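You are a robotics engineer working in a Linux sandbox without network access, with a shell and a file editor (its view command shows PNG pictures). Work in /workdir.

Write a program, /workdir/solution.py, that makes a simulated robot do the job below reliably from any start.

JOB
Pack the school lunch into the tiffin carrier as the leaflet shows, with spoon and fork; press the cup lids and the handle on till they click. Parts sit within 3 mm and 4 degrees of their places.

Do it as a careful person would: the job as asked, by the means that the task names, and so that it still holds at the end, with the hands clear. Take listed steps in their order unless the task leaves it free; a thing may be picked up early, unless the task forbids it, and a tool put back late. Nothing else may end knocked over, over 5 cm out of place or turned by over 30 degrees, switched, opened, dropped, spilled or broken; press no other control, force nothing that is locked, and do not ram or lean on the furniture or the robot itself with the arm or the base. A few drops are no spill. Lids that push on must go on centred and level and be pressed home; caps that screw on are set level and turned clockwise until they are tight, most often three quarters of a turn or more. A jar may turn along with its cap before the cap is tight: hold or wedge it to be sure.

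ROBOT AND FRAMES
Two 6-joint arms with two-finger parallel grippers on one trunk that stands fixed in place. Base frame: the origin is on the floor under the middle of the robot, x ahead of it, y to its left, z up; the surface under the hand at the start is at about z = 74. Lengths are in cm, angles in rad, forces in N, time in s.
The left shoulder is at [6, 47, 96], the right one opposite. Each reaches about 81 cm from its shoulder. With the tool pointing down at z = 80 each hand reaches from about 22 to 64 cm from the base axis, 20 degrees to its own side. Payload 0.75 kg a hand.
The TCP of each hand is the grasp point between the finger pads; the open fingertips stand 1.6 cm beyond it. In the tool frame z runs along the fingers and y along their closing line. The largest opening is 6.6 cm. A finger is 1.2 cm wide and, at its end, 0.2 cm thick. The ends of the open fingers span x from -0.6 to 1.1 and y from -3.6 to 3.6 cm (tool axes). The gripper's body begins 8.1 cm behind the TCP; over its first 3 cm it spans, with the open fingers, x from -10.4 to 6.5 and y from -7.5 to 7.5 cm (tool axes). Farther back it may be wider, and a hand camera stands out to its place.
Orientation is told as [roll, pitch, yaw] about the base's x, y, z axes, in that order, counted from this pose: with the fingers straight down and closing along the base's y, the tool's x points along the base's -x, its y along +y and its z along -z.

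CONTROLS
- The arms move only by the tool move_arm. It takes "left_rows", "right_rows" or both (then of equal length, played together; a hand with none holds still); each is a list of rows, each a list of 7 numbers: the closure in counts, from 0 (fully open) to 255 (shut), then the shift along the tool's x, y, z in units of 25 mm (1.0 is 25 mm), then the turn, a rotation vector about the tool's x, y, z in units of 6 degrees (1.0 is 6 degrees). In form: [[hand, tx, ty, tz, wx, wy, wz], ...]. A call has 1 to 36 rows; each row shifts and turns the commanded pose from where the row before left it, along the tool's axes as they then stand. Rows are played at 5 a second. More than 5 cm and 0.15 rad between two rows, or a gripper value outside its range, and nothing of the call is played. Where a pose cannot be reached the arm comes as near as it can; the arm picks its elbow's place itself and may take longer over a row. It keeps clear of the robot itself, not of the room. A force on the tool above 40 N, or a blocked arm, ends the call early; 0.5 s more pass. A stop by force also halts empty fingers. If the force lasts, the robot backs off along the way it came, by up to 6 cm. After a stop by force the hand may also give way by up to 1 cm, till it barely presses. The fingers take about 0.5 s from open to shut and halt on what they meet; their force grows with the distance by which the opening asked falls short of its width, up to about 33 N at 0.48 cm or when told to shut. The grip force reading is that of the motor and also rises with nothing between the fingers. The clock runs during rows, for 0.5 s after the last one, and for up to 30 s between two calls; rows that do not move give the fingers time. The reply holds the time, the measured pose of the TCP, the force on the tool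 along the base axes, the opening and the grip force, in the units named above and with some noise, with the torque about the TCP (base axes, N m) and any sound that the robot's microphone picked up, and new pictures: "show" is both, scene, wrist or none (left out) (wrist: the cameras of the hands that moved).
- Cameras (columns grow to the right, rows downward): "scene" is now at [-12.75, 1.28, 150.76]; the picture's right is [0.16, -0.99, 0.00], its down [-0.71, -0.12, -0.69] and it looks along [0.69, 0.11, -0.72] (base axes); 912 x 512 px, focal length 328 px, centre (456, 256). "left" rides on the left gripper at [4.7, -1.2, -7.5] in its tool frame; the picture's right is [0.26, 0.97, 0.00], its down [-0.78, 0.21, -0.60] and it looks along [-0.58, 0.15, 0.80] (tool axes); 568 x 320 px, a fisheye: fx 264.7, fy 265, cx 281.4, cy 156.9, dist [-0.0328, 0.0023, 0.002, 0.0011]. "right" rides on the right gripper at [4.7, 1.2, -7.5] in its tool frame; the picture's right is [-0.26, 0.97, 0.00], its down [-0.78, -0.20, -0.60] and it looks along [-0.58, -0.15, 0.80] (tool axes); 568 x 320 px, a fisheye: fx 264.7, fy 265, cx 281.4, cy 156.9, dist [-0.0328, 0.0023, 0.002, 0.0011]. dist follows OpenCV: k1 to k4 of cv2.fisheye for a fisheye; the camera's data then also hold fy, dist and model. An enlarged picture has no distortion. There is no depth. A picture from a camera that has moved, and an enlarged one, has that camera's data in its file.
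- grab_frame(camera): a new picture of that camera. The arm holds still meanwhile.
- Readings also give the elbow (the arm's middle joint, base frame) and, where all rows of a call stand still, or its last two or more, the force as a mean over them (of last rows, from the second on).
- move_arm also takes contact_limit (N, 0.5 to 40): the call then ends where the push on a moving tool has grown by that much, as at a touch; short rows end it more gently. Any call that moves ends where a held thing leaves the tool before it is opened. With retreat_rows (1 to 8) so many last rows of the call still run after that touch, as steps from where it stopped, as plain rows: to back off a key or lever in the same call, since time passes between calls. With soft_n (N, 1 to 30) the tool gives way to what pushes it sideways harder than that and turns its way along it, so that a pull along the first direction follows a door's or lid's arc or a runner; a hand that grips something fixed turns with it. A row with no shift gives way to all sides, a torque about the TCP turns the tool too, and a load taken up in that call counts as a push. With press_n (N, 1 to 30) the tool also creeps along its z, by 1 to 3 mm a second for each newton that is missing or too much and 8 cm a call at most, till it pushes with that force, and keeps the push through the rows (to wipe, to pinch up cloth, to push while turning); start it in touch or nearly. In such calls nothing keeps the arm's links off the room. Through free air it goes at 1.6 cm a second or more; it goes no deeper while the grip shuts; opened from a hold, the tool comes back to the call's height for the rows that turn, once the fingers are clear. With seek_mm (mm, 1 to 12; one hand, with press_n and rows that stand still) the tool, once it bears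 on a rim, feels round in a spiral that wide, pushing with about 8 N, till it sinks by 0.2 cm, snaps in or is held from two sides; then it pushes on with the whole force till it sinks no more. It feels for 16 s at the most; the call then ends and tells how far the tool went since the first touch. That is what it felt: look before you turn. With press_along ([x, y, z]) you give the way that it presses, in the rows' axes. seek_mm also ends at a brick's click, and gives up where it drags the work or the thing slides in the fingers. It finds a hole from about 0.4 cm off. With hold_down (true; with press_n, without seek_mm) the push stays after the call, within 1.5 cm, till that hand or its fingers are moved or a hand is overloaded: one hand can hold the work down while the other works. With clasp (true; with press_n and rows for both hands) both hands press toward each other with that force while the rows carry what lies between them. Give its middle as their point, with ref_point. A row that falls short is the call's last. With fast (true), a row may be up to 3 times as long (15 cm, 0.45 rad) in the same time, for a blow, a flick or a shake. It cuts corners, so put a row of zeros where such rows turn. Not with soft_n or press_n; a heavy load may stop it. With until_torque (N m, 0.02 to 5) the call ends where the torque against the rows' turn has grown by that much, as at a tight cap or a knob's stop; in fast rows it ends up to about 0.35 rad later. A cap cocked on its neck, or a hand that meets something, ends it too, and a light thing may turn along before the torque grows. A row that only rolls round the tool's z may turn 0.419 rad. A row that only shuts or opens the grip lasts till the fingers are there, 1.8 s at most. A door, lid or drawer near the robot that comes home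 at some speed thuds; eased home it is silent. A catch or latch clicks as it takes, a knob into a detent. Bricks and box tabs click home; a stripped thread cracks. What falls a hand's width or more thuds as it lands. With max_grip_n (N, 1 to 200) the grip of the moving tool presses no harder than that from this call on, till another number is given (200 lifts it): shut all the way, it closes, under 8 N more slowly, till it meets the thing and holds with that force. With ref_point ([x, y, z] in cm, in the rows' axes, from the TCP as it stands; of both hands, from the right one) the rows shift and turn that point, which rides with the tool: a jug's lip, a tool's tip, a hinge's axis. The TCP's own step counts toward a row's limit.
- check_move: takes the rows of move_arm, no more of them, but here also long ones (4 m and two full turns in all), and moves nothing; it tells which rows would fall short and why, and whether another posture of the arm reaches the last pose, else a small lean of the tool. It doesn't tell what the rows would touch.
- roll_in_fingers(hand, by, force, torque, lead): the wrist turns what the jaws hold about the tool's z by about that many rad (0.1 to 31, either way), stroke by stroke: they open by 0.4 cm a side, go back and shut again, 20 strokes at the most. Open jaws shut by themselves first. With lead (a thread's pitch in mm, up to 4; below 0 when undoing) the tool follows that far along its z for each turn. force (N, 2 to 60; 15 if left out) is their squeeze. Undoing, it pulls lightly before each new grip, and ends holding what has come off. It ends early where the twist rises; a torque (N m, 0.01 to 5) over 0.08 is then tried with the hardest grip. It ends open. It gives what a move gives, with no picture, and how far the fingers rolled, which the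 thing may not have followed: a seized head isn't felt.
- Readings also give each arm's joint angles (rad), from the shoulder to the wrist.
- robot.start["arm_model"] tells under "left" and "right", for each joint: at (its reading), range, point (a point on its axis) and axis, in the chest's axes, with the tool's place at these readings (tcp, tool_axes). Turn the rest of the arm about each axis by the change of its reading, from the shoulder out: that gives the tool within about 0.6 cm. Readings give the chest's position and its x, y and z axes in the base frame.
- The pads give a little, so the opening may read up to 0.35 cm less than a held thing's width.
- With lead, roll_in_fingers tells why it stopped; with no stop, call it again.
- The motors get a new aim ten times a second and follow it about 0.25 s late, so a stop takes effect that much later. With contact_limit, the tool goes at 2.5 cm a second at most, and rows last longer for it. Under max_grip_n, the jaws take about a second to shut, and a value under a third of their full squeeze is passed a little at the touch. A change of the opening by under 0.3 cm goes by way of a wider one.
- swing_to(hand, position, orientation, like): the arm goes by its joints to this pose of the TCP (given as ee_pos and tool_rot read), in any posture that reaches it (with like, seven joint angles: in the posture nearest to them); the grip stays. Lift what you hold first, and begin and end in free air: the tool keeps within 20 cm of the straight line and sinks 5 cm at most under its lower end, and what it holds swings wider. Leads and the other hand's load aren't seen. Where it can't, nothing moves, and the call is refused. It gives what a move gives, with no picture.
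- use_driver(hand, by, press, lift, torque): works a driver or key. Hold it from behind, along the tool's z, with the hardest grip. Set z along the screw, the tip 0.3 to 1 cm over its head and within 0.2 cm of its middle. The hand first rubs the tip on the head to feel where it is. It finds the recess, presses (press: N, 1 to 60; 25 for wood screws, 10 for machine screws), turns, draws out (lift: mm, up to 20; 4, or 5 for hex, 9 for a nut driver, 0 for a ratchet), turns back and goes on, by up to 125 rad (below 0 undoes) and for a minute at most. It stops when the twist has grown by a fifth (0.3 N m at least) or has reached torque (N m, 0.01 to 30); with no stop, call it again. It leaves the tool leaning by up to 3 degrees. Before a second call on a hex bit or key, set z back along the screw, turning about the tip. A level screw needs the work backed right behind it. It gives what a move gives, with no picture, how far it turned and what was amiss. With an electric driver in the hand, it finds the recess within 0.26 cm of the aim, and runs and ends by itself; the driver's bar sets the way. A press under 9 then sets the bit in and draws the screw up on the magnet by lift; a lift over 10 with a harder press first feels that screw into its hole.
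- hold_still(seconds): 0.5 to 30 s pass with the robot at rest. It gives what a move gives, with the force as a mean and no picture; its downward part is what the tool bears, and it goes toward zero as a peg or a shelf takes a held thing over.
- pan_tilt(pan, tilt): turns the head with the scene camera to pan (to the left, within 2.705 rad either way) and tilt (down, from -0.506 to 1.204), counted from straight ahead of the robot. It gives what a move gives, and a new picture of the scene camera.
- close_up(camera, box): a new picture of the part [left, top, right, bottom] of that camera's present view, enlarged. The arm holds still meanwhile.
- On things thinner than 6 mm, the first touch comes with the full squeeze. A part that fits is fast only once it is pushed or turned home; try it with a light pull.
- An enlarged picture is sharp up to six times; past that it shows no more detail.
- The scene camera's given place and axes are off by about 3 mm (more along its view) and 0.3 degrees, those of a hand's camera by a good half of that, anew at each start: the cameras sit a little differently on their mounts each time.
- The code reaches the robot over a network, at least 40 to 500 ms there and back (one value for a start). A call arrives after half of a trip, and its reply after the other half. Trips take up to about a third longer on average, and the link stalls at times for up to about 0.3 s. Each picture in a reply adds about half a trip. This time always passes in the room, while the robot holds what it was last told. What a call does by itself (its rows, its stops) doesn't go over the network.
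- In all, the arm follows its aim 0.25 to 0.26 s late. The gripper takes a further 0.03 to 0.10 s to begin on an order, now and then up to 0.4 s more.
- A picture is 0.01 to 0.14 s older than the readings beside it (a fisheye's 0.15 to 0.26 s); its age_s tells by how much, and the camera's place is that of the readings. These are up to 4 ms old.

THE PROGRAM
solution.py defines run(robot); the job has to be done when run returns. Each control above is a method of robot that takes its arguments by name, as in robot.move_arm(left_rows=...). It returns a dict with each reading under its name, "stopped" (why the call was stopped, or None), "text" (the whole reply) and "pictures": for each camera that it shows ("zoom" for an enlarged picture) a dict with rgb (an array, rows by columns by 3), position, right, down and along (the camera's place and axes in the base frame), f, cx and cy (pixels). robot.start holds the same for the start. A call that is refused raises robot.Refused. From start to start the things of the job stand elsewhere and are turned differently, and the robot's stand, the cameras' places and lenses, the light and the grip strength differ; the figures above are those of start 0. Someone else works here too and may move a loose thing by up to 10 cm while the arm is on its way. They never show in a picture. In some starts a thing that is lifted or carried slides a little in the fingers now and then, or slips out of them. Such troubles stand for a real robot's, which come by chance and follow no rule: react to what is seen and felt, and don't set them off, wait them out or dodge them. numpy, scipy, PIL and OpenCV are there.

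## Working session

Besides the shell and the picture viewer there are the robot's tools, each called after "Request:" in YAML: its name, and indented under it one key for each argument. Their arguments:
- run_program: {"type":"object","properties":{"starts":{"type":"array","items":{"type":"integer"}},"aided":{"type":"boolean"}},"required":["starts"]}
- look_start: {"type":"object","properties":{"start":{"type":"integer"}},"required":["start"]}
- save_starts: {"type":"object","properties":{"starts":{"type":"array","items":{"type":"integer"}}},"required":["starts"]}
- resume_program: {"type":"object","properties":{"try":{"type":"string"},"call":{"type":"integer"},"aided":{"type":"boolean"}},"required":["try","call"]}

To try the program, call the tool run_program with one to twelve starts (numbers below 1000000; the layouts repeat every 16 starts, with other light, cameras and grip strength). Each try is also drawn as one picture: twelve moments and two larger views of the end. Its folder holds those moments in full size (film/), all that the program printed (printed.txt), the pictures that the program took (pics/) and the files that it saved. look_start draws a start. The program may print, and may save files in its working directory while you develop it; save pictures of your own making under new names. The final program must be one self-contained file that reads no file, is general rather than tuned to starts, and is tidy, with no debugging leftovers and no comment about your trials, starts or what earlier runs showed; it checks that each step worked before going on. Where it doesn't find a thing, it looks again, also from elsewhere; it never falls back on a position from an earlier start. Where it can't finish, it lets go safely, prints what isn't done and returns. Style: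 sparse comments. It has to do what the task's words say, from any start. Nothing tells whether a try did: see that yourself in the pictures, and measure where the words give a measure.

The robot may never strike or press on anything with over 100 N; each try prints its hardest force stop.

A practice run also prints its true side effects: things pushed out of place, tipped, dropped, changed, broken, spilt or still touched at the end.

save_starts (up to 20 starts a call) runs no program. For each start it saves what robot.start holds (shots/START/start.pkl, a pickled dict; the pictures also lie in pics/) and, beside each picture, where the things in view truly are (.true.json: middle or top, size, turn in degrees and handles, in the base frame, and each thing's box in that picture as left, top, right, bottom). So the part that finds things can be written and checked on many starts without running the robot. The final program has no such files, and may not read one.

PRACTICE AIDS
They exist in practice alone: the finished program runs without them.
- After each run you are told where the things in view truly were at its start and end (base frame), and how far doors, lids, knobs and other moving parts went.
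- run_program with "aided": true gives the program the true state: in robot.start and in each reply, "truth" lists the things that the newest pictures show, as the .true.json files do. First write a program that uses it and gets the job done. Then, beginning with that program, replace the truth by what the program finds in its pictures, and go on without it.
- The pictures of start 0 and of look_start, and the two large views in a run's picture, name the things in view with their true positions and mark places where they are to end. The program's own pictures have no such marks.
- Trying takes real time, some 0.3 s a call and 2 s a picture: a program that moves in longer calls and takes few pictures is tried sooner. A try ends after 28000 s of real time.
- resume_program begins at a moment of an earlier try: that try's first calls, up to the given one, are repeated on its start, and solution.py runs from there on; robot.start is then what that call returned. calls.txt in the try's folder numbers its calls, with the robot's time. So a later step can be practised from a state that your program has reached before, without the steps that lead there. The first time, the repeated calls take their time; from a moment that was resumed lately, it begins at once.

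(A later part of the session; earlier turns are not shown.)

```bash
cd /workdir; cat src/d_vision.py src/e_find.py
```

```text
# ---------------------------------------------------------------- vision

TABLE_COLOUR = np.array([165, 152, 128]) / 255
BEARINGS = 8


class Camera:
    """A camera with the shift and turn by which its given place is off."""

    def __init__(self, spread, gain=None):
        self.spread, self.gain = np.array(spread), gain
        self.errors = np.zeros(6)

    def camera(self, given, errors):
        return given @ twist(errors)


class View:
    """A picture, the camera that took it, and the solids, placed from that camera, that may hide things in it."""

    def __init__(self, picture, owner, state, blockers=()):
        self.owner, self.state, self.blockers = owner, state, list(blockers)
        self.f, self.centre = picture["f"], np.array([picture["cx"], picture["cy"]])
        self.size = np.array(picture["rgb"].shape[1::-1])
        self.update()
        rgb = picture["rgb"].astype(np.float32) / 255
        if owner.gain is None:
            owner.gain = (TABLE_COLOUR / self.table_colour(rgb)).astype(np.float32)
        rgb = cv2.GaussianBlur(rgb * owner.gain, (0, 0), 0.7)
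        self.hsv = cv2.cvtColor(rgb, cv2.COLOR_RGB2HSV)
        self.lab = cv2.cvtColor(np.clip(rgb * 0.85, 0, 1), cv2.COLOR_RGB2Lab)
        self.maps = {}

    def update(self):
        self.pose = self.owner.camera(self.state, self.owner.errors)
        self.eye = self.pose[:3, 3]

    def table_colour(self, rgb):
        grid = np.stack(np.meshgrid(np.arange(30, 66.0), np.arange(-15, 58.0), TABLE), -1).reshape(-1, 3)
        grid = grid[self.sees(grid)]
        return np.median(self.pick(rgb, self.project(grid)), axis=0)

    def depth(self, points):
        return (points - self.eye) @ self.pose[:3, 2]

    def project(self, points):
        local = (points - self.eye) @ self.pose[:3, :3]
        return self.centre + self.f * local[..., :2] / np.maximum(local[..., 2:], 0.1)

    def onto(self, pixels, z):
        rays = np.column_stack([(np.atleast_2d(pixels) - self.centre) / self.f, np.ones(len(np.atleast_2d(pixels)))])
        rays = rays @ self.pose[:3, :3].T
        return self.eye + rays * ((z - self.eye[2]) / np.minimum(rays[:, 2:], -1e-3))

    def pick(self, image, pixels):
        at = np.clip(np.rint(pixels).astype(int), 0, self.size - 1)
        return image[at[..., 1], at[..., 0]]

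    def sees(self, points, things=(), own=None):
        pixels = self.project(points)
        seen = (self.depth(points) > 2) & (pixels > 3).all(1) & (pixels < self.size - 4).all(1)
        solids = [(solid, self.pose @ pose, 0.1) for solid, pose in self.blockers]
        for thing in things:
            rays, to = unit(points - self.eye), thing.pose[:3, 3] + thing.pose[:3, 2] * thing.shape.height / 2 - self.eye
            if (np.linalg.norm(np.cross(rays, to), axis=1) < np.hypot(thing.shape.radius, thing.shape.height / 2)).any():
                solids.append((thing.shape.solid, thing.pose, -0.04 if thing is own or thing.packed else 0.05))
        for solid, pose, grown in solids:
            if seen.any():
                back = inv(pose)
                seen[seen] = ~solid.hides(apply(back, points[seen]), apply(back, self.eye), grown)
        return seen

    def outline(self, thing, things=()):
        """The edges of a thing that should show: point, direction, outward side and tone, in its own frame."""
        shape = thing.shape
        rays = unit(shape.skins[:, :3] - apply(inv(thing.pose), self.eye))
        rim = np.abs((rays * shape.skins[:, 3:6]).sum(1)) < 0.04
        skin = shape.skins[rim]
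        marks = np.vstack([shape.edges, np.hstack([skin[:, :3], unit(np.cross(skin[:, 3:6], rays[rim])), skin[:, 3:]])])
        return marks[self.sees(apply(thing.pose, marks[:, :3]), {thing, *things}, thing)]

    def normals(self, pose, marks):
        points = apply(pose, marks[:, :3])
        pixels = self.project(points)
        along = unit(self.project(points + 0.01 * marks[:, 3:6] @ pose[:3, :3].T) - pixels)
        across = along[:, ::-1] * [1, -1]
        out = self.project(points + 0.01 * marks[:, 6:9] @ pose[:3, :3].T) - pixels
        return points, pixels, across * np.where((across * out).sum(1, keepdims=True) < 0, -1, 1)

    def peaks(self, pixels, across, tones, reach):
        """Edges that cross the normal through each pixel: their offsets and strengths (0 to 1)."""
        offsets = np.arange(-reach - 1.5, reach + 1.6, 0.5)
        track = pixels[:, None] + across[:, None] * offsets[:, None]
        aside = across[:, None, ::-1] * [1, -1]
        rows = [cv2.remap(self.lab, (track + k * aside).astype(np.float32), None, cv2.INTER_LINEAR,
                          borderMode=cv2.BORDER_REPLICATE) for k in (-1.5, 0, 1.5)]
        mean = sum(rows) / 3
        slope = (mean[:, :-4] - mean[:, 4:]) / 2
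        power = np.where(tones.any(1)[:, None], (slope * tones[:, None]).sum(2), np.linalg.norm(slope, axis=2))
        a, b, c = power[:, :-2], power[:, 1:-1], power[:, 2:]
        skew = np.linalg.norm(rows[0] - rows[2], axis=2)[:, 3:-3] / 3
        clear = np.maximum(b - skew - 0.3, 0) * (b > a) * (b >= c)
        return offsets[3:-3] + np.clip(0.25 * (a - c) / np.minimum(a - 2 * b + c, -1e-6), -0.5, 0.5), clear / (clear + 1.5)

    def edge_maps(self, slack):
        """For each bearing of an edge's normal, how much more edge there is near a pixel than round about."""
        slack = int(np.clip(round(slack), 1, 12))
        if slack not in self.maps:
            dx, dy = (cv2.Sobel(self.lab, cv2.CV_32F, i, 1 - i) / 8 for i in (1, 0))
            xx, xy, yy = (cv2.GaussianBlur((a * b).sum(2), (0, 0), 1.2) for a, b in ((dx, dx), (dx, dy), (dy, dy)))
            maps = []
            for angle in np.arange(BEARINGS) * np.pi / BEARINGS:
                across = np.cos(angle) ** 2 * xx + np.sin(2 * angle) * xy + np.sin(angle) ** 2 * yy
                clear = np.maximum(np.sqrt(np.abs(across)) - 1.6 * np.sqrt(np.abs(xx + yy - across)) - 0.1, 0)
                near = cv2.dilate(clear / (clear + 1), cv2.getStructuringElement(cv2.MORPH_ELLIPSE, (slack | 1,) * 2))
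                near = cv2.GaussianBlur(near, (0, 0), slack / 2)
                maps.append(near - 0.6 * cv2.blur(near, (6 * slack + 9,) * 2))
            self.maps[slack] = np.dstack(maps)
        return self.maps[slack]

    def match(self, pixels, across, slack):
        """The mean edge value for each set of pixels."""
        bearing = np.rint(np.arctan2(across[:, 1], across[:, 0]) / np.pi * BEARINGS).astype(int) % BEARINGS
        at = np.rint(pixels).astype(int)
        inside = ((at >= 0) & (at < self.size)).all(-1)
        at = np.clip(at, 0, self.size - 1)
        return (self.edge_maps(slack)[at[..., 1], at[..., 0], bearing] * inside).mean(-1)

    def colour(self, name):
        hue, strength, value = self.hsv.transpose(2, 0, 1)
        low, high, pale, deep, dim, bright = COLOURS[name]
        return ((hue - low) % 360 <= high - low) & (strength >= pale) & (strength <= deep) & (value >= dim) & (value <= bright)


# Ranges of hue, saturation and value, with the table's colour made the same in all pictures.
COLOURS = {"fritter": (5, 33, 0.52, 1, 0.15, 0.9), "yolk": (38, 62, 0.45, 1, 0.6, 9), "sauce": (340, 371, 0.4, 1, 0.25, 9),
           "teal": (150, 205, 0.25, 1, 0.15, 9), "black": (0, 360, 0, 0.45, 0, 0.36), "wood": (15, 37, 0.36, 0.75, 0.25, 9),
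           "stew": (38, 75, 0.12, 0.45, 0.9, 9), "noodle": (25, 60, 0.5, 1, 0.2, 9), "white": (0, 360, 0, 0.16, 0.68, 9),
           "steel": (0, 360, 0, 0.155, 0.3, 9), "bright": (0, 360, 0, 1, 0.72, 9), "table": (27, 51, 0.16, 0.36, 0.25, 0.9)}


class Loose:
    """Things that move as one in a fit, by a shift and turn about `pivot` whose likely size is `spread`."""

    def __init__(self, things, spread, pivot=None, riders=()):
        self.things, self.spread = things, np.maximum(spread, 1e-5)
        self.pivot = things[0].pose if pivot is None else pivot
        self.homes = {thing: thing.pose for thing in (*things, *riders)}
        self.errors = np.zeros(6)
        self.support, self.count, self.doubt = 0.0, 0, self.spread

    def update(self):
        moved = self.pivot @ twist(self.errors) @ inv(self.pivot)
        for thing, home in self.homes.items():
            thing.pose = moved @ home

    def undo(self):
        self.errors = np.zeros(6)
        self.update()


def adjust(views, groups, others=(), cameras=(), reach=0.3):
    """Moves the groups, and the cameras named, till the things' edges lie on those in the pictures."""
    unknowns = [*groups, *cameras]
    ends = np.cumsum([0] + [len(unknown.spread) for unknown in unknowns])
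    slots = {unknown: slice(a, b) for unknown, a, b in zip(unknowns, ends, ends[1:])}
    spread = np.concatenate([unknown.spread for unknown in unknowns])
    everything = {*others, *(thing for group in groups for thing in group.things)}
    widths = [*np.geomspace(max(reach, 0.05), 0.04, 3 + int(reach * 12)), 0.03, 0.03]
    for round_, width in enumerate(widths):
        if round_ in (0, len(widths) - 3):
            sights = [(view, group, thing, view.outline(thing, everything))
                      for view in views for group in groups for thing in group.things]
        levers = {view: camera_levers(view) for view in views if view.owner in cameras}
        normal = np.diag(spread ** -2.0)
        pull = -np.concatenate([unknown.errors for unknown in unknowns]) / spread ** 2
        tally = {group: np.zeros(2) for group in groups}
        for view, group, thing, marks in sights:
            if len(marks) < 4:
                continue
            points, pixels, across = view.normals(thing.pose, marks)
            depth = np.maximum(view.depth(points), 1)
            scale = view.f / depth
            blur = np.clip(width * scale, 0.8, 14)
            offsets, strength = view.peaks(pixels, across, marks[:, 9:], np.ceil(2.5 * blur.max()))
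            weights = strength * np.exp(-0.5 * (offsets / blur[:, None]) ** 2)
            total = weights.sum(1)
            target = (weights * offsets).sum(1) / (total + 1e-9)
            trust = total / (total + 0.25) / (0.3 + (0.025 * scale) ** 2 + 0.1 * blur ** 2) / 3
            tally[group] += (((strength > 0.2) & (np.abs(offsets) < np.maximum(1.1, 0.06 * scale)[:, None])).any(1).sum(), len(marks))
            slope = np.column_stack([across * scale[:, None], -((pixels - view.centre) * across).sum(1) / depth])
            slope = slope @ view.pose[:3, :3].T
            rows = np.zeros((len(marks), len(spread)))
            about = group.pivot @ shift(*group.errors[:3])
            rows[:, slots[group]] = np.hstack([slope @ about[:3, :3], np.cross(points - about[:3, 3], slope) @ about[:3, :3]])
            if view in levers:
                rows[:, slots[view.owner]] = -np.hstack([slope, np.cross(points - view.eye, slope)]) @ levers[view]
            normal += rows.T @ (rows * trust[:, None])
            pull += rows.T @ (target * trust)
        step = np.linalg.solve(normal, pull)
        for unknown in unknowns:
            unknown.errors = unknown.errors + step[slots[unknown]]
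        for item in [*groups, *views]:
            item.update()
    doubt = np.sqrt(np.diag(np.linalg.inv(normal)))
    for group in groups:
        group.count, group.doubt = tally[group][1], doubt[slots[group]]
        group.support = tally[group][0] / max(group.count, 1)


def camera_levers(view):
    """How each unknown of a camera shifts and turns it."""
    errors = view.owner.errors
    nudged = [view.owner.camera(view.state, errors + 1e-4 * unit_step) for unit_step in np.eye(len(errors))]
    turns = [T[:3, :3] @ view.pose[:3, :3].T for T in nudged]
    return np.array([[*(T[:3, 3] - view.eye), R[2, 1], R[0, 2], R[1, 0]] for T, R in zip(nudged, turns)]).T / 1e-4


def scan(views, thing, reach, step, yaws=(0,), others=()):
    """Slides and turns a thing to where its edges fit the pictures best; gives how well they do."""
    steps = np.arange(-round(reach / step), round(reach / step) + 1) * step
    moves = np.stack(np.meshgrid(steps, steps, 0), -1).reshape(-1, 3)
    home, best = thing.pose, (-1, thing.pose)
    for yaw in yaws:
        thing.pose = home @ turn(2, yaw)
        scores, count = np.zeros(len(moves)), 0
        for view in views:
            marks = view.outline(thing, others)
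            if len(marks) >= 10:
                points, _, across = view.normals(thing.pose, marks[::len(marks) // 110 + 1])
                slack = 1.2 * step * view.f / view.depth(home[:3, 3])
                scores += view.match(view.project(points + moves[:, None]), across, slack) * len(marks)
                count += len(marks)
        if count and scores.max() / (count + 10) > best[0]:
            best = scores.max() / (count + 10), shift(*moves[scores.argmax()]) @ thing.pose
    thing.pose = best[1]
    return best[0]


def aim_roughly(view, things, reach):
    """Points of the things, and where the picture shows them if its camera is turned by up to `reach`."""
    marks = [view.normals(thing.pose, view.outline(thing, things)) for thing in things]
    points, across = (np.vstack([mark[i] for mark in marks]) for i in (0, 2))
    points, across = points[::len(points) // 300 + 1], across[::len(points) // 300 + 1]
    local, best = apply(inv(view.pose), points), np.zeros(3)
    for span in (reach, reach / 5):
        steps = np.linspace(-span, span, 21)
        turns = best + np.stack(np.meshgrid(steps, steps, steps[2::4] * 0.8), -1).reshape(-1, 3)
        rays = local @ Rotation.from_rotvec(turns).as_matrix()
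        pixels = view.centre + view.f * rays[..., :2] / rays[..., 2:]
        scores = view.match(pixels, across, max(3, span * view.f / 6))
        best = turns[scores.argmax()]
    return points[::10], pixels[scores.argmax()][::10]


def calibrate_roughly(arm, views, things):
    for reach in (0.16, 0.06):
        matches = [aim_roughly(view, things, reach) for view in views]

        def misfit(errors):
            arm.errors = errors * arm.spread
            misses = []
            for view, (points, pixels) in zip(views, matches):
                view.update()
                miss = (view.project(points) - pixels).ravel() / 4
                misses.append(miss / (1 + np.mean(miss ** 2)) ** 0.4)
            return np.concatenate([errors, *misses])
        misfit(least_squares(misfit, arm.errors / arm.spread, max_nfev=30).x)


# ---------------------------------------------------------------- finding the things

AREA = 22.0, 76.0, -26.0, 70.0
COUNTS = {"frame": 1, "noodle tin": 1, "divided tin": 1, "plain tin": 1, "lid": 1, "stand": 1, "handle": 1, "egg": 2,
          "fritter": 4, "sauce cup": 1, "stew cup": 1, "cup lid": 2, "tray": 1}
# A patch of colour on a thing: its name, height and half sizes.
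PATCHES = {"fritter": ("fritter", 1.45, 1.4, 1.4), "egg": ("yolk", 1.9, 1.1, 1.1), "sauce cup": ("sauce", 2.8, 1.7, 1.7),
           "stew cup": ("stew", 2.8, 1.7, 1.7), "cup lid": ("teal", 1.2, 2.1, 2.1), "closed cup": ("teal", 3.7, 2.1, 2.1),
           "noodle tin": ("noodle", 4.5, 3.5, 3.5), "handle": ("black", 4.0, 3.2, 0.6),
           "stand": ("wood", 3.0, 2.0, 5.0), "tray": ("steel", 0.3, 9.0, 6.0)}


def resting(thing, slide=0.3):
    """A thing that stands on the table; food may also lie on the tray or lean on its rim."""
    rise = 0.25 if thing.kind in ("egg", "fritter") or thing.pose[2, 3] > TABLE + 1 else 0.03
    lean = 0.04 * (thing.kind == "egg")
    return Loose([thing], [slide, slide, rise, lean, lean, 0.3 * slide * bool(thing.shape.turns)], shift(*thing.pose[:3, 3]))


def colour_seeds(view, kind):
    name, z, length, width = PATCHES[kind]
    step = 0.2 if length < 4 else 0.4
    grid = np.stack(np.meshgrid(np.arange(*AREA[:2], step), np.arange(*AREA[2:], step), TABLE + z), -1)[:, :, 0]
    pixels = view.project(grid)
    mask, table = (np.float32(view.pick(view.colour(colour), pixels) & ((pixels > 0) & (pixels < view.size)).all(-1))
                   for colour in (name, "table"))
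    n = int((max(length, width) + 3) / step)
    x, y = np.meshgrid(*[np.arange(-n, n + 1) * step] * 2)
    yaws, fits = np.arange(0, np.pi, 0.2) if length != width else [0], []
    for yaw in yaws:
        u, v = x * np.cos(yaw) + y * np.sin(yaw), y * np.cos(yaw) - x * np.sin(yaw)
        inner, near, far = (np.hypot(u / (length + k), v / (width + k)) < 1 for k in (0, 1, 2.5))
        fits.append(cv2.filter2D(mask, -1, inner / inner.sum() - (far & ~near) / (far & ~near).sum()))
    on_table = np.minimum(cv2.GaussianBlur(table, (0, 0), (3 + width) / step) / 0.35, 1)
    best = cv2.GaussianBlur(np.max(fits, axis=0), (0, 0), 1.5) * on_table
    best[grid[..., 0] > AREA[1] - 2 * max(0, width - 2.5)] = 0
    top = (best == cv2.dilate(best, np.ones((int(3 / step) | 1,) * 2))) & (best > 0.2)
    seeds = sorted(zip(-best[top], map(tuple, grid[top]), np.argmax(fits, axis=0)[top]))[:COUNTS[kind] + 7]
    return [flat(*point[:2], yaw=yaws[i]) for _, point, i in seeds]


def ring_seeds(view, kind):
    found = []
    for x, y in itertools.product(np.arange(AREA[0] + 7, AREA[1], 7.0), np.arange(AREA[2] + 5, AREA[3], 7.0)):
        thing = Thing("plain tin" if "tin" in kind else "lid", flat(x, y))
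        found.append((scan([view], thing, 3.6, 0.4), thing.pose))
    return [pose for score, pose in sorted(found, key=lambda item: -item[0])[:9] if score > 0]


def colour_share(views, name, points, others=(), unseen=0.5):
    hits = np.concatenate([view.pick(view.colour(name), view.project(points[view.sees(points, others)])) for view in views])
    return hits.mean() if len(hits) > 4 else unseen


def patch_share(views, kind, pose, others):
    name, z, length, width = PATCHES[kind]
    return colour_share(views, name, apply(pose, np.vstack([ring(length * k, z, 16, width * k) for k in (0.45, 0.9)])), others)


def edge_share(views, thing, others, chosen):
    hits = [np.zeros(0)]
    for view in views:
        marks = view.outline(thing, others)
        marks = marks[chosen(marks)]
        if len(marks):
            offsets, strength = view.peaks(*view.normals(thing.pose, marks)[1:], marks[:, 9:], 3)
            hits.append(((strength > 0.3) & (np.abs(offsets) < 1.5)).any(1))
    return np.concatenate(hits).sum() / (sum(map(len, hits)) + 1)


def likeness(views, group, others=()):
    """How well a fitted thing's edges and colours agree with the pictures, from 0 to 1."""
    thing = group.things[0]
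    others = [other for other in others if other is not thing]
    score = 0.5 + group.support / 2 if thing.kind == "tray" else group.support * min(1, group.count / 25)
    length, width = thing.shape.corners.max(0)[:2] + 1
    around = apply(thing.pose, ring(length, 0, 40, width) * (1.15 if thing.kind == "tray" else 1))
    if thing.kind not in ("egg", "fritter") and thing.pose[2, 3] < TABLE + 0.3:
        score *= min(1, 0.3 + colour_share(views, "table", around, [thing, *others]) / 0.6)
    if thing.kind in PATCHES:
        score *= min(1, patch_share(views, thing.kind, thing.pose, others) / (0.35 if thing.kind in ("stew cup", "tray") else 0.6))
    elif "tin" in thing.kind:
        score *= 1 - patch_share(views, "noodle tin", thing.pose, others)
    if thing.kind == "egg":
        score *= min(1, 0.3 + colour_share(views, "white", apply(thing.pose, ring(2.1, 1.9, 24, 1.7)), others) / 0.5)
    if thing.kind == "stew cup":
        wall = apply(thing.pose, np.vstack([ring(2.3, z, 24) for z in (1.0, 1.7, 2.4)]))
        score *= 1 - 0.7 * colour_share(views, "bright", wall, [thing, *others], 0)
    if thing.kind == "divided tin":
        score *= min(1, edge_share(views, thing, others, lambda marks: np.isclose(marks[:, 2], 2.6)) / 0.6)
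    return score


def overlap(a, b):
    if "tray" in (a.kind, b.kind) and a.kind != b.kind or apart(a.pose, b.pose) > a.shape.radius + b.shape.radius:
        return False
    if a.pose[2, 3] > TABLE + 2 and (b.shape.radius > 5 or abs(a.pose[2, 3] - b.pose[2, 3]) > 1):
        return False
    return any((one.shape.hull.distance(apply(inv(one.pose), other.dots())) < -0.35).mean() > 0.04
               for one, other in ((a, b), (b, a))) or apart(a.pose, b.pose) < 1.5


def find(views, kind, known, count=1, least=0.42, seeds=None):
    """The best matches for a kind of thing that take no known thing's place."""
    shape, found = SHAPES[kind], []
    turn_step = min(0.3, 0.5 / shape.radius)
    yaws = np.arange(0, 2 * np.pi / shape.turns, turn_step) if shape.turns else np.zeros(1)
    if kind in ("tray", "stand", "handle"):
        yaws = np.arange(-0.25, 0.26, turn_step)
    for view in views:
        for seed in (colour_seeds if kind in PATCHES else ring_seeds)(view, kind) if seeds is None else seeds:
            if any(np.linalg.norm((seed - other.pose)[:3, 3]) < 1.5 and "tray" not in (kind, other.kind) for other in known):
                continue
            thing = Thing(kind, seed)
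            scan([view], thing, {"tray": 2.4, "stand": 2.4, "handle": 1.6, "noodle tin": 2.4}.get(kind, 0.8), 0.4, yaws)
            scan([view], thing, 0.45, 0.15, np.linspace(-0.6, 0.6, 5) * turn_step if shape.turns else (0,), known)
            group = resting(thing)
            adjust(views, [group], known, reach=0.15)
            thing.score = likeness(views, group, known)
            found.append(thing)
    chosen = []
    for thing in sorted(found, key=lambda thing: -thing.score):
        if thing.score > least and not any(overlap(thing, other) for other in [*known, *chosen]):
            chosen.append(thing)
    return chosen[:count]


def clutter(view, things):
    """Dots on all that may stand on the table besides the known things: what hides it, as high as that reaches."""
    free = np.uint8(view.colour("table"))
    for thing in things:
        for piece in [thing.shape.corners] if thing.kind != "frame" else thing.shape.pieces + [ring(6, 0)]:
            outline = cv2.convexHull(np.int32(view.project(apply(thing.pose, piece)) + 0.5))
            cv2.fillConvexPoly(free, outline, 1)
            cv2.polylines(free, [outline], True, 1, int(view.f / 45))
    free = cv2.morphologyEx(cv2.medianBlur(free, 3), cv2.MORPH_CLOSE, np.ones((3, 3)))
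    grid = np.stack(np.meshgrid(np.arange(28, 88.0, 1.5), np.arange(-42, 84.0, 1.5), np.arange(0.2, 33, 1.5) + TABLE), -1)
    taken = np.cumprod(view.pick(free, view.project(grid)) == 0, axis=2) > 0
    return grid[taken & ~binary_erosion(taken, border_value=1)]
```

```bash
cd /workdir; cat src/f_world.py src/g_plan.py
```

```text
# ---------------------------------------------------------------- the table

MIDDLE = np.array([47.0, 21.0, TABLE + 3])
SLOT = 3.2
CUTLERY = "spoon", "fork"
TINS = "noodle tin", "plain tin", "divided tin"
SEEN = 25


class World:
    """What is known of the table, and the ways to look at it."""

    def __init__(self, link, arms):
        self.link, self.arms = link, arms
        self.head = Camera([0.35, 0.35, 0.6, 0.006, 0.006, 0.006])
        self.things, self.clutter = [], np.zeros((0, 3))
        self.whole = None

    def all(self, *kinds):
        return [thing for thing in self.things if thing.kind in kinds]

    def frame(self):
        return self.all("frame")[0]

    def loads(self):
        for arm in self.arms:
            if arm.load:
                arm.load.pose = arm.pose() @ arm.grip
        return [arm.load for arm in self.arms if arm.load]

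    def riders(self, thing):
        """What stands in the frame, or in the cutlery stand."""
        reach = {"frame": POCKET + 0.5, "stand": SLOT + 1}.get(thing.kind, 0)
        return [other for other in self.things if other is not thing and apart(other.pose, thing.pose) < reach
                and other.pose[2, 3] > TABLE + 0.25 and other not in self.loads()]

    def scene_view(self, picture):
        view = View(picture, self.head, camera_pose(picture))
        view.blockers = [(solid, inv(view.pose) @ pose) for arm in self.arms for solid, pose in arm.body()]
        return view

    def turn_head(self, pan=0.3, tilt=0.8):
        self.whole = self.scene_view(self.link.call("pan_tilt", pan=pan, tilt=tilt)["pictures"]["scene"])

    def scene(self, focus=MIDDLE, zoom=2.2):
        half = self.whole.size / 2 / zoom
        middle = np.clip(self.whole.project(focus), half, self.whole.size - half)
        corners = [int(v) for v in np.r_[middle - half, middle + half]]
        return self.scene_view(self.link.call("close_up", camera="scene", box=corners)["pictures"]["zoom"])

    def hand(self, arm, calibrated=True):
        picture = self.link.call("close_up", camera=arm.side, box=[70, 20, 500, 30])["pictures"]["zoom"]
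        q, fingers = arm.read_joints(), [(arm.solid(pieces=3), inv(arm.eye()))]
        if calibrated:
            return View(picture, Camera([0.1] * 3 + [0.003] * 3, arm.gain), arm.camera(q, arm.errors), fingers)
        return View(picture, arm, q, fingers)

    def close_views(self, arm, thing):
        return [self.hand(arm), self.scene(apply(thing.pose, UP * thing.shape.height / 2), 5)]

    def fit(self, arm, views, groups, reach=0.3):
        """Fits things to a hand's picture (the first) and others, and learns from it where that hand is."""
        before = views[0].pose
        adjust(views, groups, self.things, [views[0].owner], reach)
        arm.nudge = views[0].pose @ inv(before) @ arm.nudge
        if arm.load:
            arm.grip = inv(arm.pose()) @ arm.load.pose

    def standing(self, thing, slide=0.3):
        """The thing, with all that it carries, as it may move in a fit."""
        if thing.kind == "frame":
            riders = self.riders(thing)
            stack = [rider for rider in riders if rider.packed and rider.kind in (*TINS, "lid")]
            return Loose([thing, *stack], [slide, slide, 0, 0, 0, 0.15 * slide], riders=[r for r in riders if r not in stack])
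        if thing.kind in CUTLERY and lean_of(thing.pose) < 1:
            return Loose([thing], [0.15, 0.15, 0.05, 0.03, 0.03, 0.08])
        return resting(thing, slide)

    def survey(self, views):
        """Looks for the things that are not known yet."""
        for kind, count in COUNTS.items():
            if self.lacking(kind):
                self.things += find(views, kind, self.things, self.lacking(kind), 0.38)
        if self.all("stand") and not self.all(*CUTLERY):
            self.things += [Thing(kind, pose) for kind, pose in zip(CUTLERY, self.slots())]

    def lacking(self, kind):
        return COUNTS.get(kind, 1) - len(self.all(kind)) - len(self.all("closed cup")) * (kind == "cup lid") - sum(
            thing.was == kind for thing in self.all("closed cup"))

    def slots(self):
        return [self.all("stand")[0].pose @ shift(0, side * SLOT, 0.6) for side in (-1, 1)]

    def sort_cutlery(self, views):
        """Tells which slot of the stand holds the spoon and which the fork."""
        self.things = [thing for thing in self.things if thing.kind not in CUTLERY]
        choices = []
        for slots in (self.slots(), self.slots()[::-1]):
            pair = [Thing(kind, pose) for kind, pose in zip(CUTLERY, slots)]
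            groups = [self.standing(piece) for piece in pair]
            adjust(views, groups, self.things, reach=0.5)
            choices.append((sum(group.support for group in groups), pair))
        self.things += max(choices, key=first)[1]

    def refresh(self, arm, views):
        """Fits all things that stand about anew, and looks for those that are gone; tells whether any has moved."""
        carried = self.loads() + self.riders(self.frame())
        groups = [self.standing(thing) for thing in self.things if thing not in carried]
        self.fit(arm, views, groups)
        gone = []
        for group in groups:
            thing = group.things[0]
            if group.count >= SEEN and likeness(views, group, self.things) > 0.33:
                thing.lost = False
            else:
                group.undo()
                if group.count >= SEEN and thing.kind not in CUTLERY and not thing.lost:
                    thing.lost = True
                    gone.append((thing, thing.pose))
        return any([self.find_again(thing, views) and apart(thing.pose, was) > 0.5 for thing, was in gone])

    def open_tin(self):
        tins = [tin for tin in self.all(*TINS, "lid") if tin.packed]
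        top = max(tins, key=lambda tin: tin.pose[2, 3], default=None)
        return top if top and top.kind != "lid" else None

    def find_again(self, thing, views):
        """Looks for a lost thing on the table and in the open tin."""
        riders, home, tin = self.riders(thing), thing.pose, self.open_tin()
        known = [other for other in self.things if not other.lost and other is not thing and other not in riders]
        if thing.kind == "frame" and riders:
            scan(views, thing, 12, 0.4, np.arange(-0.8, 0.81, 0.05), riders)
            matches = [Thing("frame", thing.pose)]
        else:
            matches = [match for match in find(views, thing.kind, known, 3, 0.45) if apart(match.pose, home) < 20 or match.score > 0.7]
            if tin and thing.shape.radius < 3 and apart(home, tin.pose) < 16:
                spots = [spot for spot in itertools.product(np.arange(-3.75, 4, 1.5), repeat=2) if np.hypot(*spot) < 4.5]
                seeds = [tin.pose @ shift(*spot, tin.shape.floor + rise) for spot in spots for rise in (0, 1.5, 3.0)]
                matches += find(views, thing.kind, known, 1, 0.45, [seed for seed in seeds if patch_share(views, thing.kind, seed, known) > 0.2])
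        if not matches:
            return False
        found = max(matches, key=lambda match: match.score).pose
        if thing.shape.turns and lean_of(found) < 0.5:
            step = 2 * np.pi / thing.shape.turns
            found = found @ turn(2, step * round(wrap(yaw_of(home) - yaw_of(found)) / step))
        thing.pose, thing.lost = found, False
        for rider in riders:
            rider.pose = found @ inv(home) @ rider.pose
        return True


# ---------------------------------------------------------------- planning

NO = -np.inf
CRUISE = 6.5
AROUND = tuple(range(0, 360, 10))
LEVERS = np.array([55, 55, 42, 14, 21, 12])
RANDOM = np.random.default_rng(0)


class Grip(NamedTuple):
    """How a kind of thing is pinched: where, how deep, from which sides, and with what force and play of the fingers."""
    z: float
    depth: float
    widths: tuple
    leans: tuple
    force: float = 200
    loose: float = 0.8
    angles: tuple = AROUND
    out: float = 0.0
    cost: float = 0.0


RIM = [Grip(4.6, 1.0, (0.3, 0.3), (0, 15, 30, 45), out=out) for out in (5.78, -5.78)]
CUP = [Grip(2.65, 0.55, (4.4, 4.4), (0, 8, 13, 17, 21, 25, 40), 12, 0.35)]
STEEP = 0, 15, 30, 45, 55, 65, 75
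GRIPS = {"noodle tin": RIM, "plain tin": RIM, "divided tin": RIM, "stew cup": CUP, "sauce cup": CUP,
         "egg": [Grip(1.75, 0.45, (5.1, 4.1), (0, 6, 10, 14, 18, 25, 35, 41, 45, 50), 7, 0.4, (0, 90, 180, 270)),
                 Grip(1.6, 0.45, (5.1, 4.1), (0, 25, 45, 55, 62), 7, 0.4, tuple(range(0, 360, 15)), cost=0.9)],
         "cup lid": [Grip(0.95, 0.4, (5.0, 5.0), (0, 8, 14, 20, 30, 40), 12, 0.4)],
         "closed cup": [Grip(3.4, 0.4, (5.0, 5.0), (0, 8, 14, 20, 30), 12, 0.4)],
         "fritter": [Grip(1.45, 0.25, (3.5, 3.5), (0, 8, 15, 22, 30, 40, 50), 7, 0.35),
                     Grip(2.1, 0.2, (3.4, 3.4), (0, 8, 15, 22), 5, 0.35, cost=2.0)],
         "lid": [Grip(2.2, 0.45, (2.6, 2.6), (0, 15, 30, 40, 50))],
         "handle": [Grip(4.0, 0.8, (1.6, 1.6), (0, 15, 30, 40), angles=(0, 180))],
         "spoon": [Grip(10.9, 0.7, (0.5, 2.8), STEEP, angles=(0, 180)),
                   Grip(11.6, 0.8, (0.5, 2.8), STEEP, loose=0.6, angles=(90, 270), cost=0.2)],
         "fork": [Grip(10.9, 0.7, (0.25, 2.2), STEEP, angles=(0, 180)),
                  Grip(11.9, 0.7, (0.25, 2.2), STEEP, loose=0.6, angles=(90, 270), cost=0.2)]}


class Hold:
    """One way to pinch a thing: the tool's pose in the thing's frame, and the gap of the fingers on it and before it."""
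    back = 3.2

    def __init__(self, grip, lean, angle, play):
        lean, angle = np.radians([lean, angle])
        self.grip = grip
        self.tool = turn(2, angle) @ shift(0, grip.out, grip.z) @ turn(1, lean) @ DOWN @ shift(-0.3, 0, grip.depth - TIP)
        self.width = np.hypot(grip.widths[0] * np.sin(angle), grip.widths[1] * np.cos(angle))
        self.wide = min(FULL_GAP, self.width + play)

    def approach(self, pose):
        """The tool's poses on the way to a thing: aloft, just before it, and on it."""
        near = pose @ self.tool @ shift(z=-self.back)
        return [shift(z=max(0, TABLE + CRUISE + TIP - near[2, 3])) @ near, near, pose @ self.tool]


class Space:
    """What an arm has to keep clear of."""

    def __init__(self, world, arm, ignore=()):
        self.arm = arm
        world.loads()
        dots = [thing.dots() for thing in world.things if thing is not arm.load and thing not in ignore]
        for other in world.arms:
            if other is not arm:
                dots += [apply(pose, LIMB_DOTS if solid is LIMB else solid.corners) for solid, pose in other.body()]
        self.dots = np.vstack([world.clutter, *dots]).astype(np.float32)
        self.tall = self.dots[self.dots[:, 2] > TABLE + 8]

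    def room(self, q, gap):
        """How far the arm keeps from everything, less an allowance that grows behind the fingertips."""
        arm, solid = self.arm, self.arm.solid(gap)
        _, wrist, T = (arm.base(arm.errors) @ frame for frame in arm.chain(q + arm.errors[:6]))
        corners = apply(T, solid.corners)
        rooms = [3.0, (corners[:, 2] - TABLE - 0.02 * (TIP - solid.corners[:, 2])).min(),
                 np.maximum(corners[:, 0] - 19, corners[:, 2] - 100).min()]
        local = apply(inv(T), self.dots)
        local = local[(np.abs(local - [-2.4, 0, -10]) < [12, 11, 14.6]).all(1)]
        if len(local):
            rooms.append((solid.distance(local) - 0.02 * np.maximum(TIP - local[:, 2], 0)).min())
        if len(self.tall) and wrist[2, 3] < 114:
            rooms.append(LIMB.distance(apply(inv(wrist), self.tall)).min() - 1)
        return min(rooms)

    def load_room(self, T):
        shape = self.arm.load.shape
        pose = T @ self.arm.grip
        local = apply(inv(pose), self.dots)
        local = local[(np.abs(local - UP * shape.height / 2) < [shape.radius + 3, shape.radius + 3, shape.height / 2 + 3]).all(1)]
        return shape.hull.distance(local).min() if len(local) else 3.0

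    def ease(self, stops):
        """A mark for a string of tool poses and gaps: 0 at best, NO if one is out of reach or touches."""
        joints = [self.arm.joints(T) for T, _ in stops]
        if any(q is None for q in joints) or np.abs(np.diff(joints, axis=0)).max() > 1.0:
            return NO
        room = 1.0
        for q, (_, gap) in zip(joints, stops):
            room = min(room, self.room(q, gap))
            if room < 0.03:
                return NO
        strain = max(0.6 * max(0, 0.6 + self.arm.crook - q[2]) + max(0, 0.55 - q[4]) + 0.05 * abs(q[3]) + 0.02 * abs(q[5])
                     for q in joints)
        return 0.136 - 0.15 / (room + 0.1) - strain

    def upright(self, q):
        """Joint angles with the same wrist, at which a load that may spill stands upright."""
        arm = self.arm
        if not arm.load or arm.load.kind in ("spoon", "fork", "handle", "fritter"):
            return q
        wrist = arm.pose(q) @ shift(z=-arm.hand)
        up = (wrist @ arm.grip)[:3, 2]
        excess = max(0, np.arccos(np.clip(up[2], -1, 1)) - max(0.12, lean_of(arm.load.pose)))
        wrist[:3, :3] = cv2.Rodrigues(unit(np.cross(up, UP)) * excess)[0] @ wrist[:3, :3]
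        return arm.joints(wrist @ shift(z=arm.hand), 0.2)

    def route(self, goal, gap, margin):
        """A free path of joint angles to the goal, and the room at each of its points; None if none is found."""
        arm, start = self.arm, self.arm.read_joints()

        def measure(q):
            T = arm.pose(q)
            room, low = self.room(q, gap), apply(T, (0, 0, TIP))[2]
            if arm.load:
                room, low = min(room, self.load_room(T)), apply(T @ arm.grip, arm.load.shape.corners)[:, 2].min()
            return T[:3, 3], room, low

        ends = [measure(start), measure(goal)]

        def walk(a, b):
            """As much of the direct way as is free."""
            way = []
            for share in np.linspace(0, 1, int(np.abs((b - a) * LEVERS).max() / 1.3) + 2)[1:]:
                q = b if share == 1 else self.upright(a + (b - a) * share)
                if q is None or np.abs(q - (way[-1][0] if way else a)).max() > 0.3:
                    return way, False
                place, room, low = measure(q)
                near = [end for end in ends if np.linalg.norm(place - end[0]) < 12]
                if (room < min([margin] + [end[1] - 0.25 * abs(end[1]) - 0.02 for end in near])
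                        or low < min([TABLE + CRUISE] + [end[2] for end in near]) - 0.6):
                    return way, False
                way.append((q, room))
            return way, True

        trees = [[[start]], [[goal]]]
        corners = [start, goal] if walk(start, goal)[1] else None
        for tries in range(400):
            if corners:
                break
            scatter = min(1, 0.3 + tries / 60) * np.array([0.25, 0.35, 0.35, 0.5, 0.35, 0.6])
            aim = self.upright(start + (goal - start) * RANDOM.random() + scatter * (RANDOM.normal(size=6) - [0, 0.6, 0, 0, 0, 0]))
            branches = []
            for tree in trees if tries % 2 else trees[::-1]:
                if aim is None or arm.joints(arm.pose(aim)) is None:
                    break
                branch = min(tree, key=lambda branch: np.linalg.norm((branch[-1] - aim) * LEVERS))
                way, whole = walk(branch[-1], aim)
                if not way:
                    break
                aim = way[-1][0] if whole else way[len(way) * 2 // 3][0]
                tree.append(branch + [aim])
                branches.append(tree[-1])
            else:
                if whole:
                    out, back = branches if tries % 2 else branches[::-1]
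                    corners = out + back[-2::-1]
        if not corners:
            return None
        path, at = [], 0
        while at < len(corners) - 1:
            for to in range(len(corners) - 1, at, -1):
                way, whole = walk(corners[at], corners[to])
                if whole:
                    break
            path += way + [(corners[to], 1.0)] * (not whole)
            at = to
        return [q for q, _ in path], np.array([room for _, room in path])


class Entry(NamedTuple):
    """How a part gets to its place: from how high and how far aside, how deep it is guided, how far it may fall."""
    rise: float
    side: float = 0.0
    guide: float = 0.0
    drops: tuple = (0,)


class Place:
    """Where a kind of thing is to stand: on the table, or on the thing that `anchor` gives."""

    def __init__(self, kind, offset, anchor=None, entry=Entry(CRUISE)):
        self.kind, self.offset, self.anchor, self.entry = kind, offset, anchor, entry
        self.thing = None
        self.filled = False
        self.tries = 0

    @property
    def pose(self):
        return level(self.anchor().pose) @ self.offset if self.anchor else self.offset

    def error(self, thing):
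        """How far the thing's middle is aside and above its place, and how far it leans and is turned."""
        T, shape = inv(self.pose) @ thing.pose, thing.shape
        middle = apply(T, UP * shape.height / 2) - UP * shape.height / 2
        return np.hypot(*middle[:2]), middle[2], lean_of(T), abs(wrap(yaw_of(T), 2 * np.pi / shape.turns)) if shape.turns else 0

    def way(self, yaw, side, drop):
        """The thing's poses on the way in."""
        over = self.pose @ shift(z=self.entry.rise)
        poses = [over @ shift(y=side)] * bool(side) + [over, self.pose @ shift(z=drop)]
        return [pose @ turn(2, yaw) for pose in poses]

    def best(self, space, hold):
        """The best mark, and the yaw, side and drop that give it."""
        best, turns = (NO, None), SHAPES[self.kind].turns or len(AROUND)
        loose = hold.width + hold.grip.loose
        for drop, i, side in itertools.product(self.entry.drops, range(turns), {self.entry.side, -self.entry.side}):
            if -0.6 * drop > best[0]:
                way = 2 * np.pi * i / turns, side, drop
                tools = [pose @ hold.tool for pose in self.way(*way)]
                stops = [(tools[-1], loose), (tools[-1] @ shift(z=-hold.back), loose),
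                         ((tools[-1] + tools[-2]) / 2, hold.width), *((T, hold.width) for T in tools[-2::-1])]
                best = max(best, (space.ease(stops) - 0.6 * drop, way), key=first)
        return best


def choose_hold(space, thing, place=None, pose=None, lift=CRUISE, marks=None):
    """The best mark, and the hold that gives it, for taking a thing from `pose` to a place."""
    pose, marks = thing.pose if pose is None else pose, {} if marks is None else marks
    options = [(0.007 * lean + grip.cost + 0.5 * (play < 1), sign * lean, play, grip) for grip in GRIPS[thing.kind]
               for lean in grip.leans for sign in ((1, -1) if lean else (1,)) for play in (1.8, 0.55)]
    best = NO, None
    for cost, lean, play, grip in sorted(options):
        if -cost <= best[0]:
            break
        picks = []
        for angle in grip.angles:
            hold = Hold(grip, lean, angle, play)
            stops = [(T, hold.wide) for T in hold.approach(pose)[::-1]] + [(shift(z=lift) @ pose @ hold.tool, hold.width)]
            picks.append((space.ease(stops), angle, hold))
        for mark, angle, hold in sorted(picks, key=first, reverse=True):
            if mark - cost <= best[0]:
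                break
            key = grip, lean, angle % (360 // thing.shape.turns) if thing.shape.turns else 0
            if key not in marks:
                marks[key] = place.best(space, hold)[0] if place else 0
            best = max(best, (mark - cost + marks[key], hold), key=first)
    return best
```

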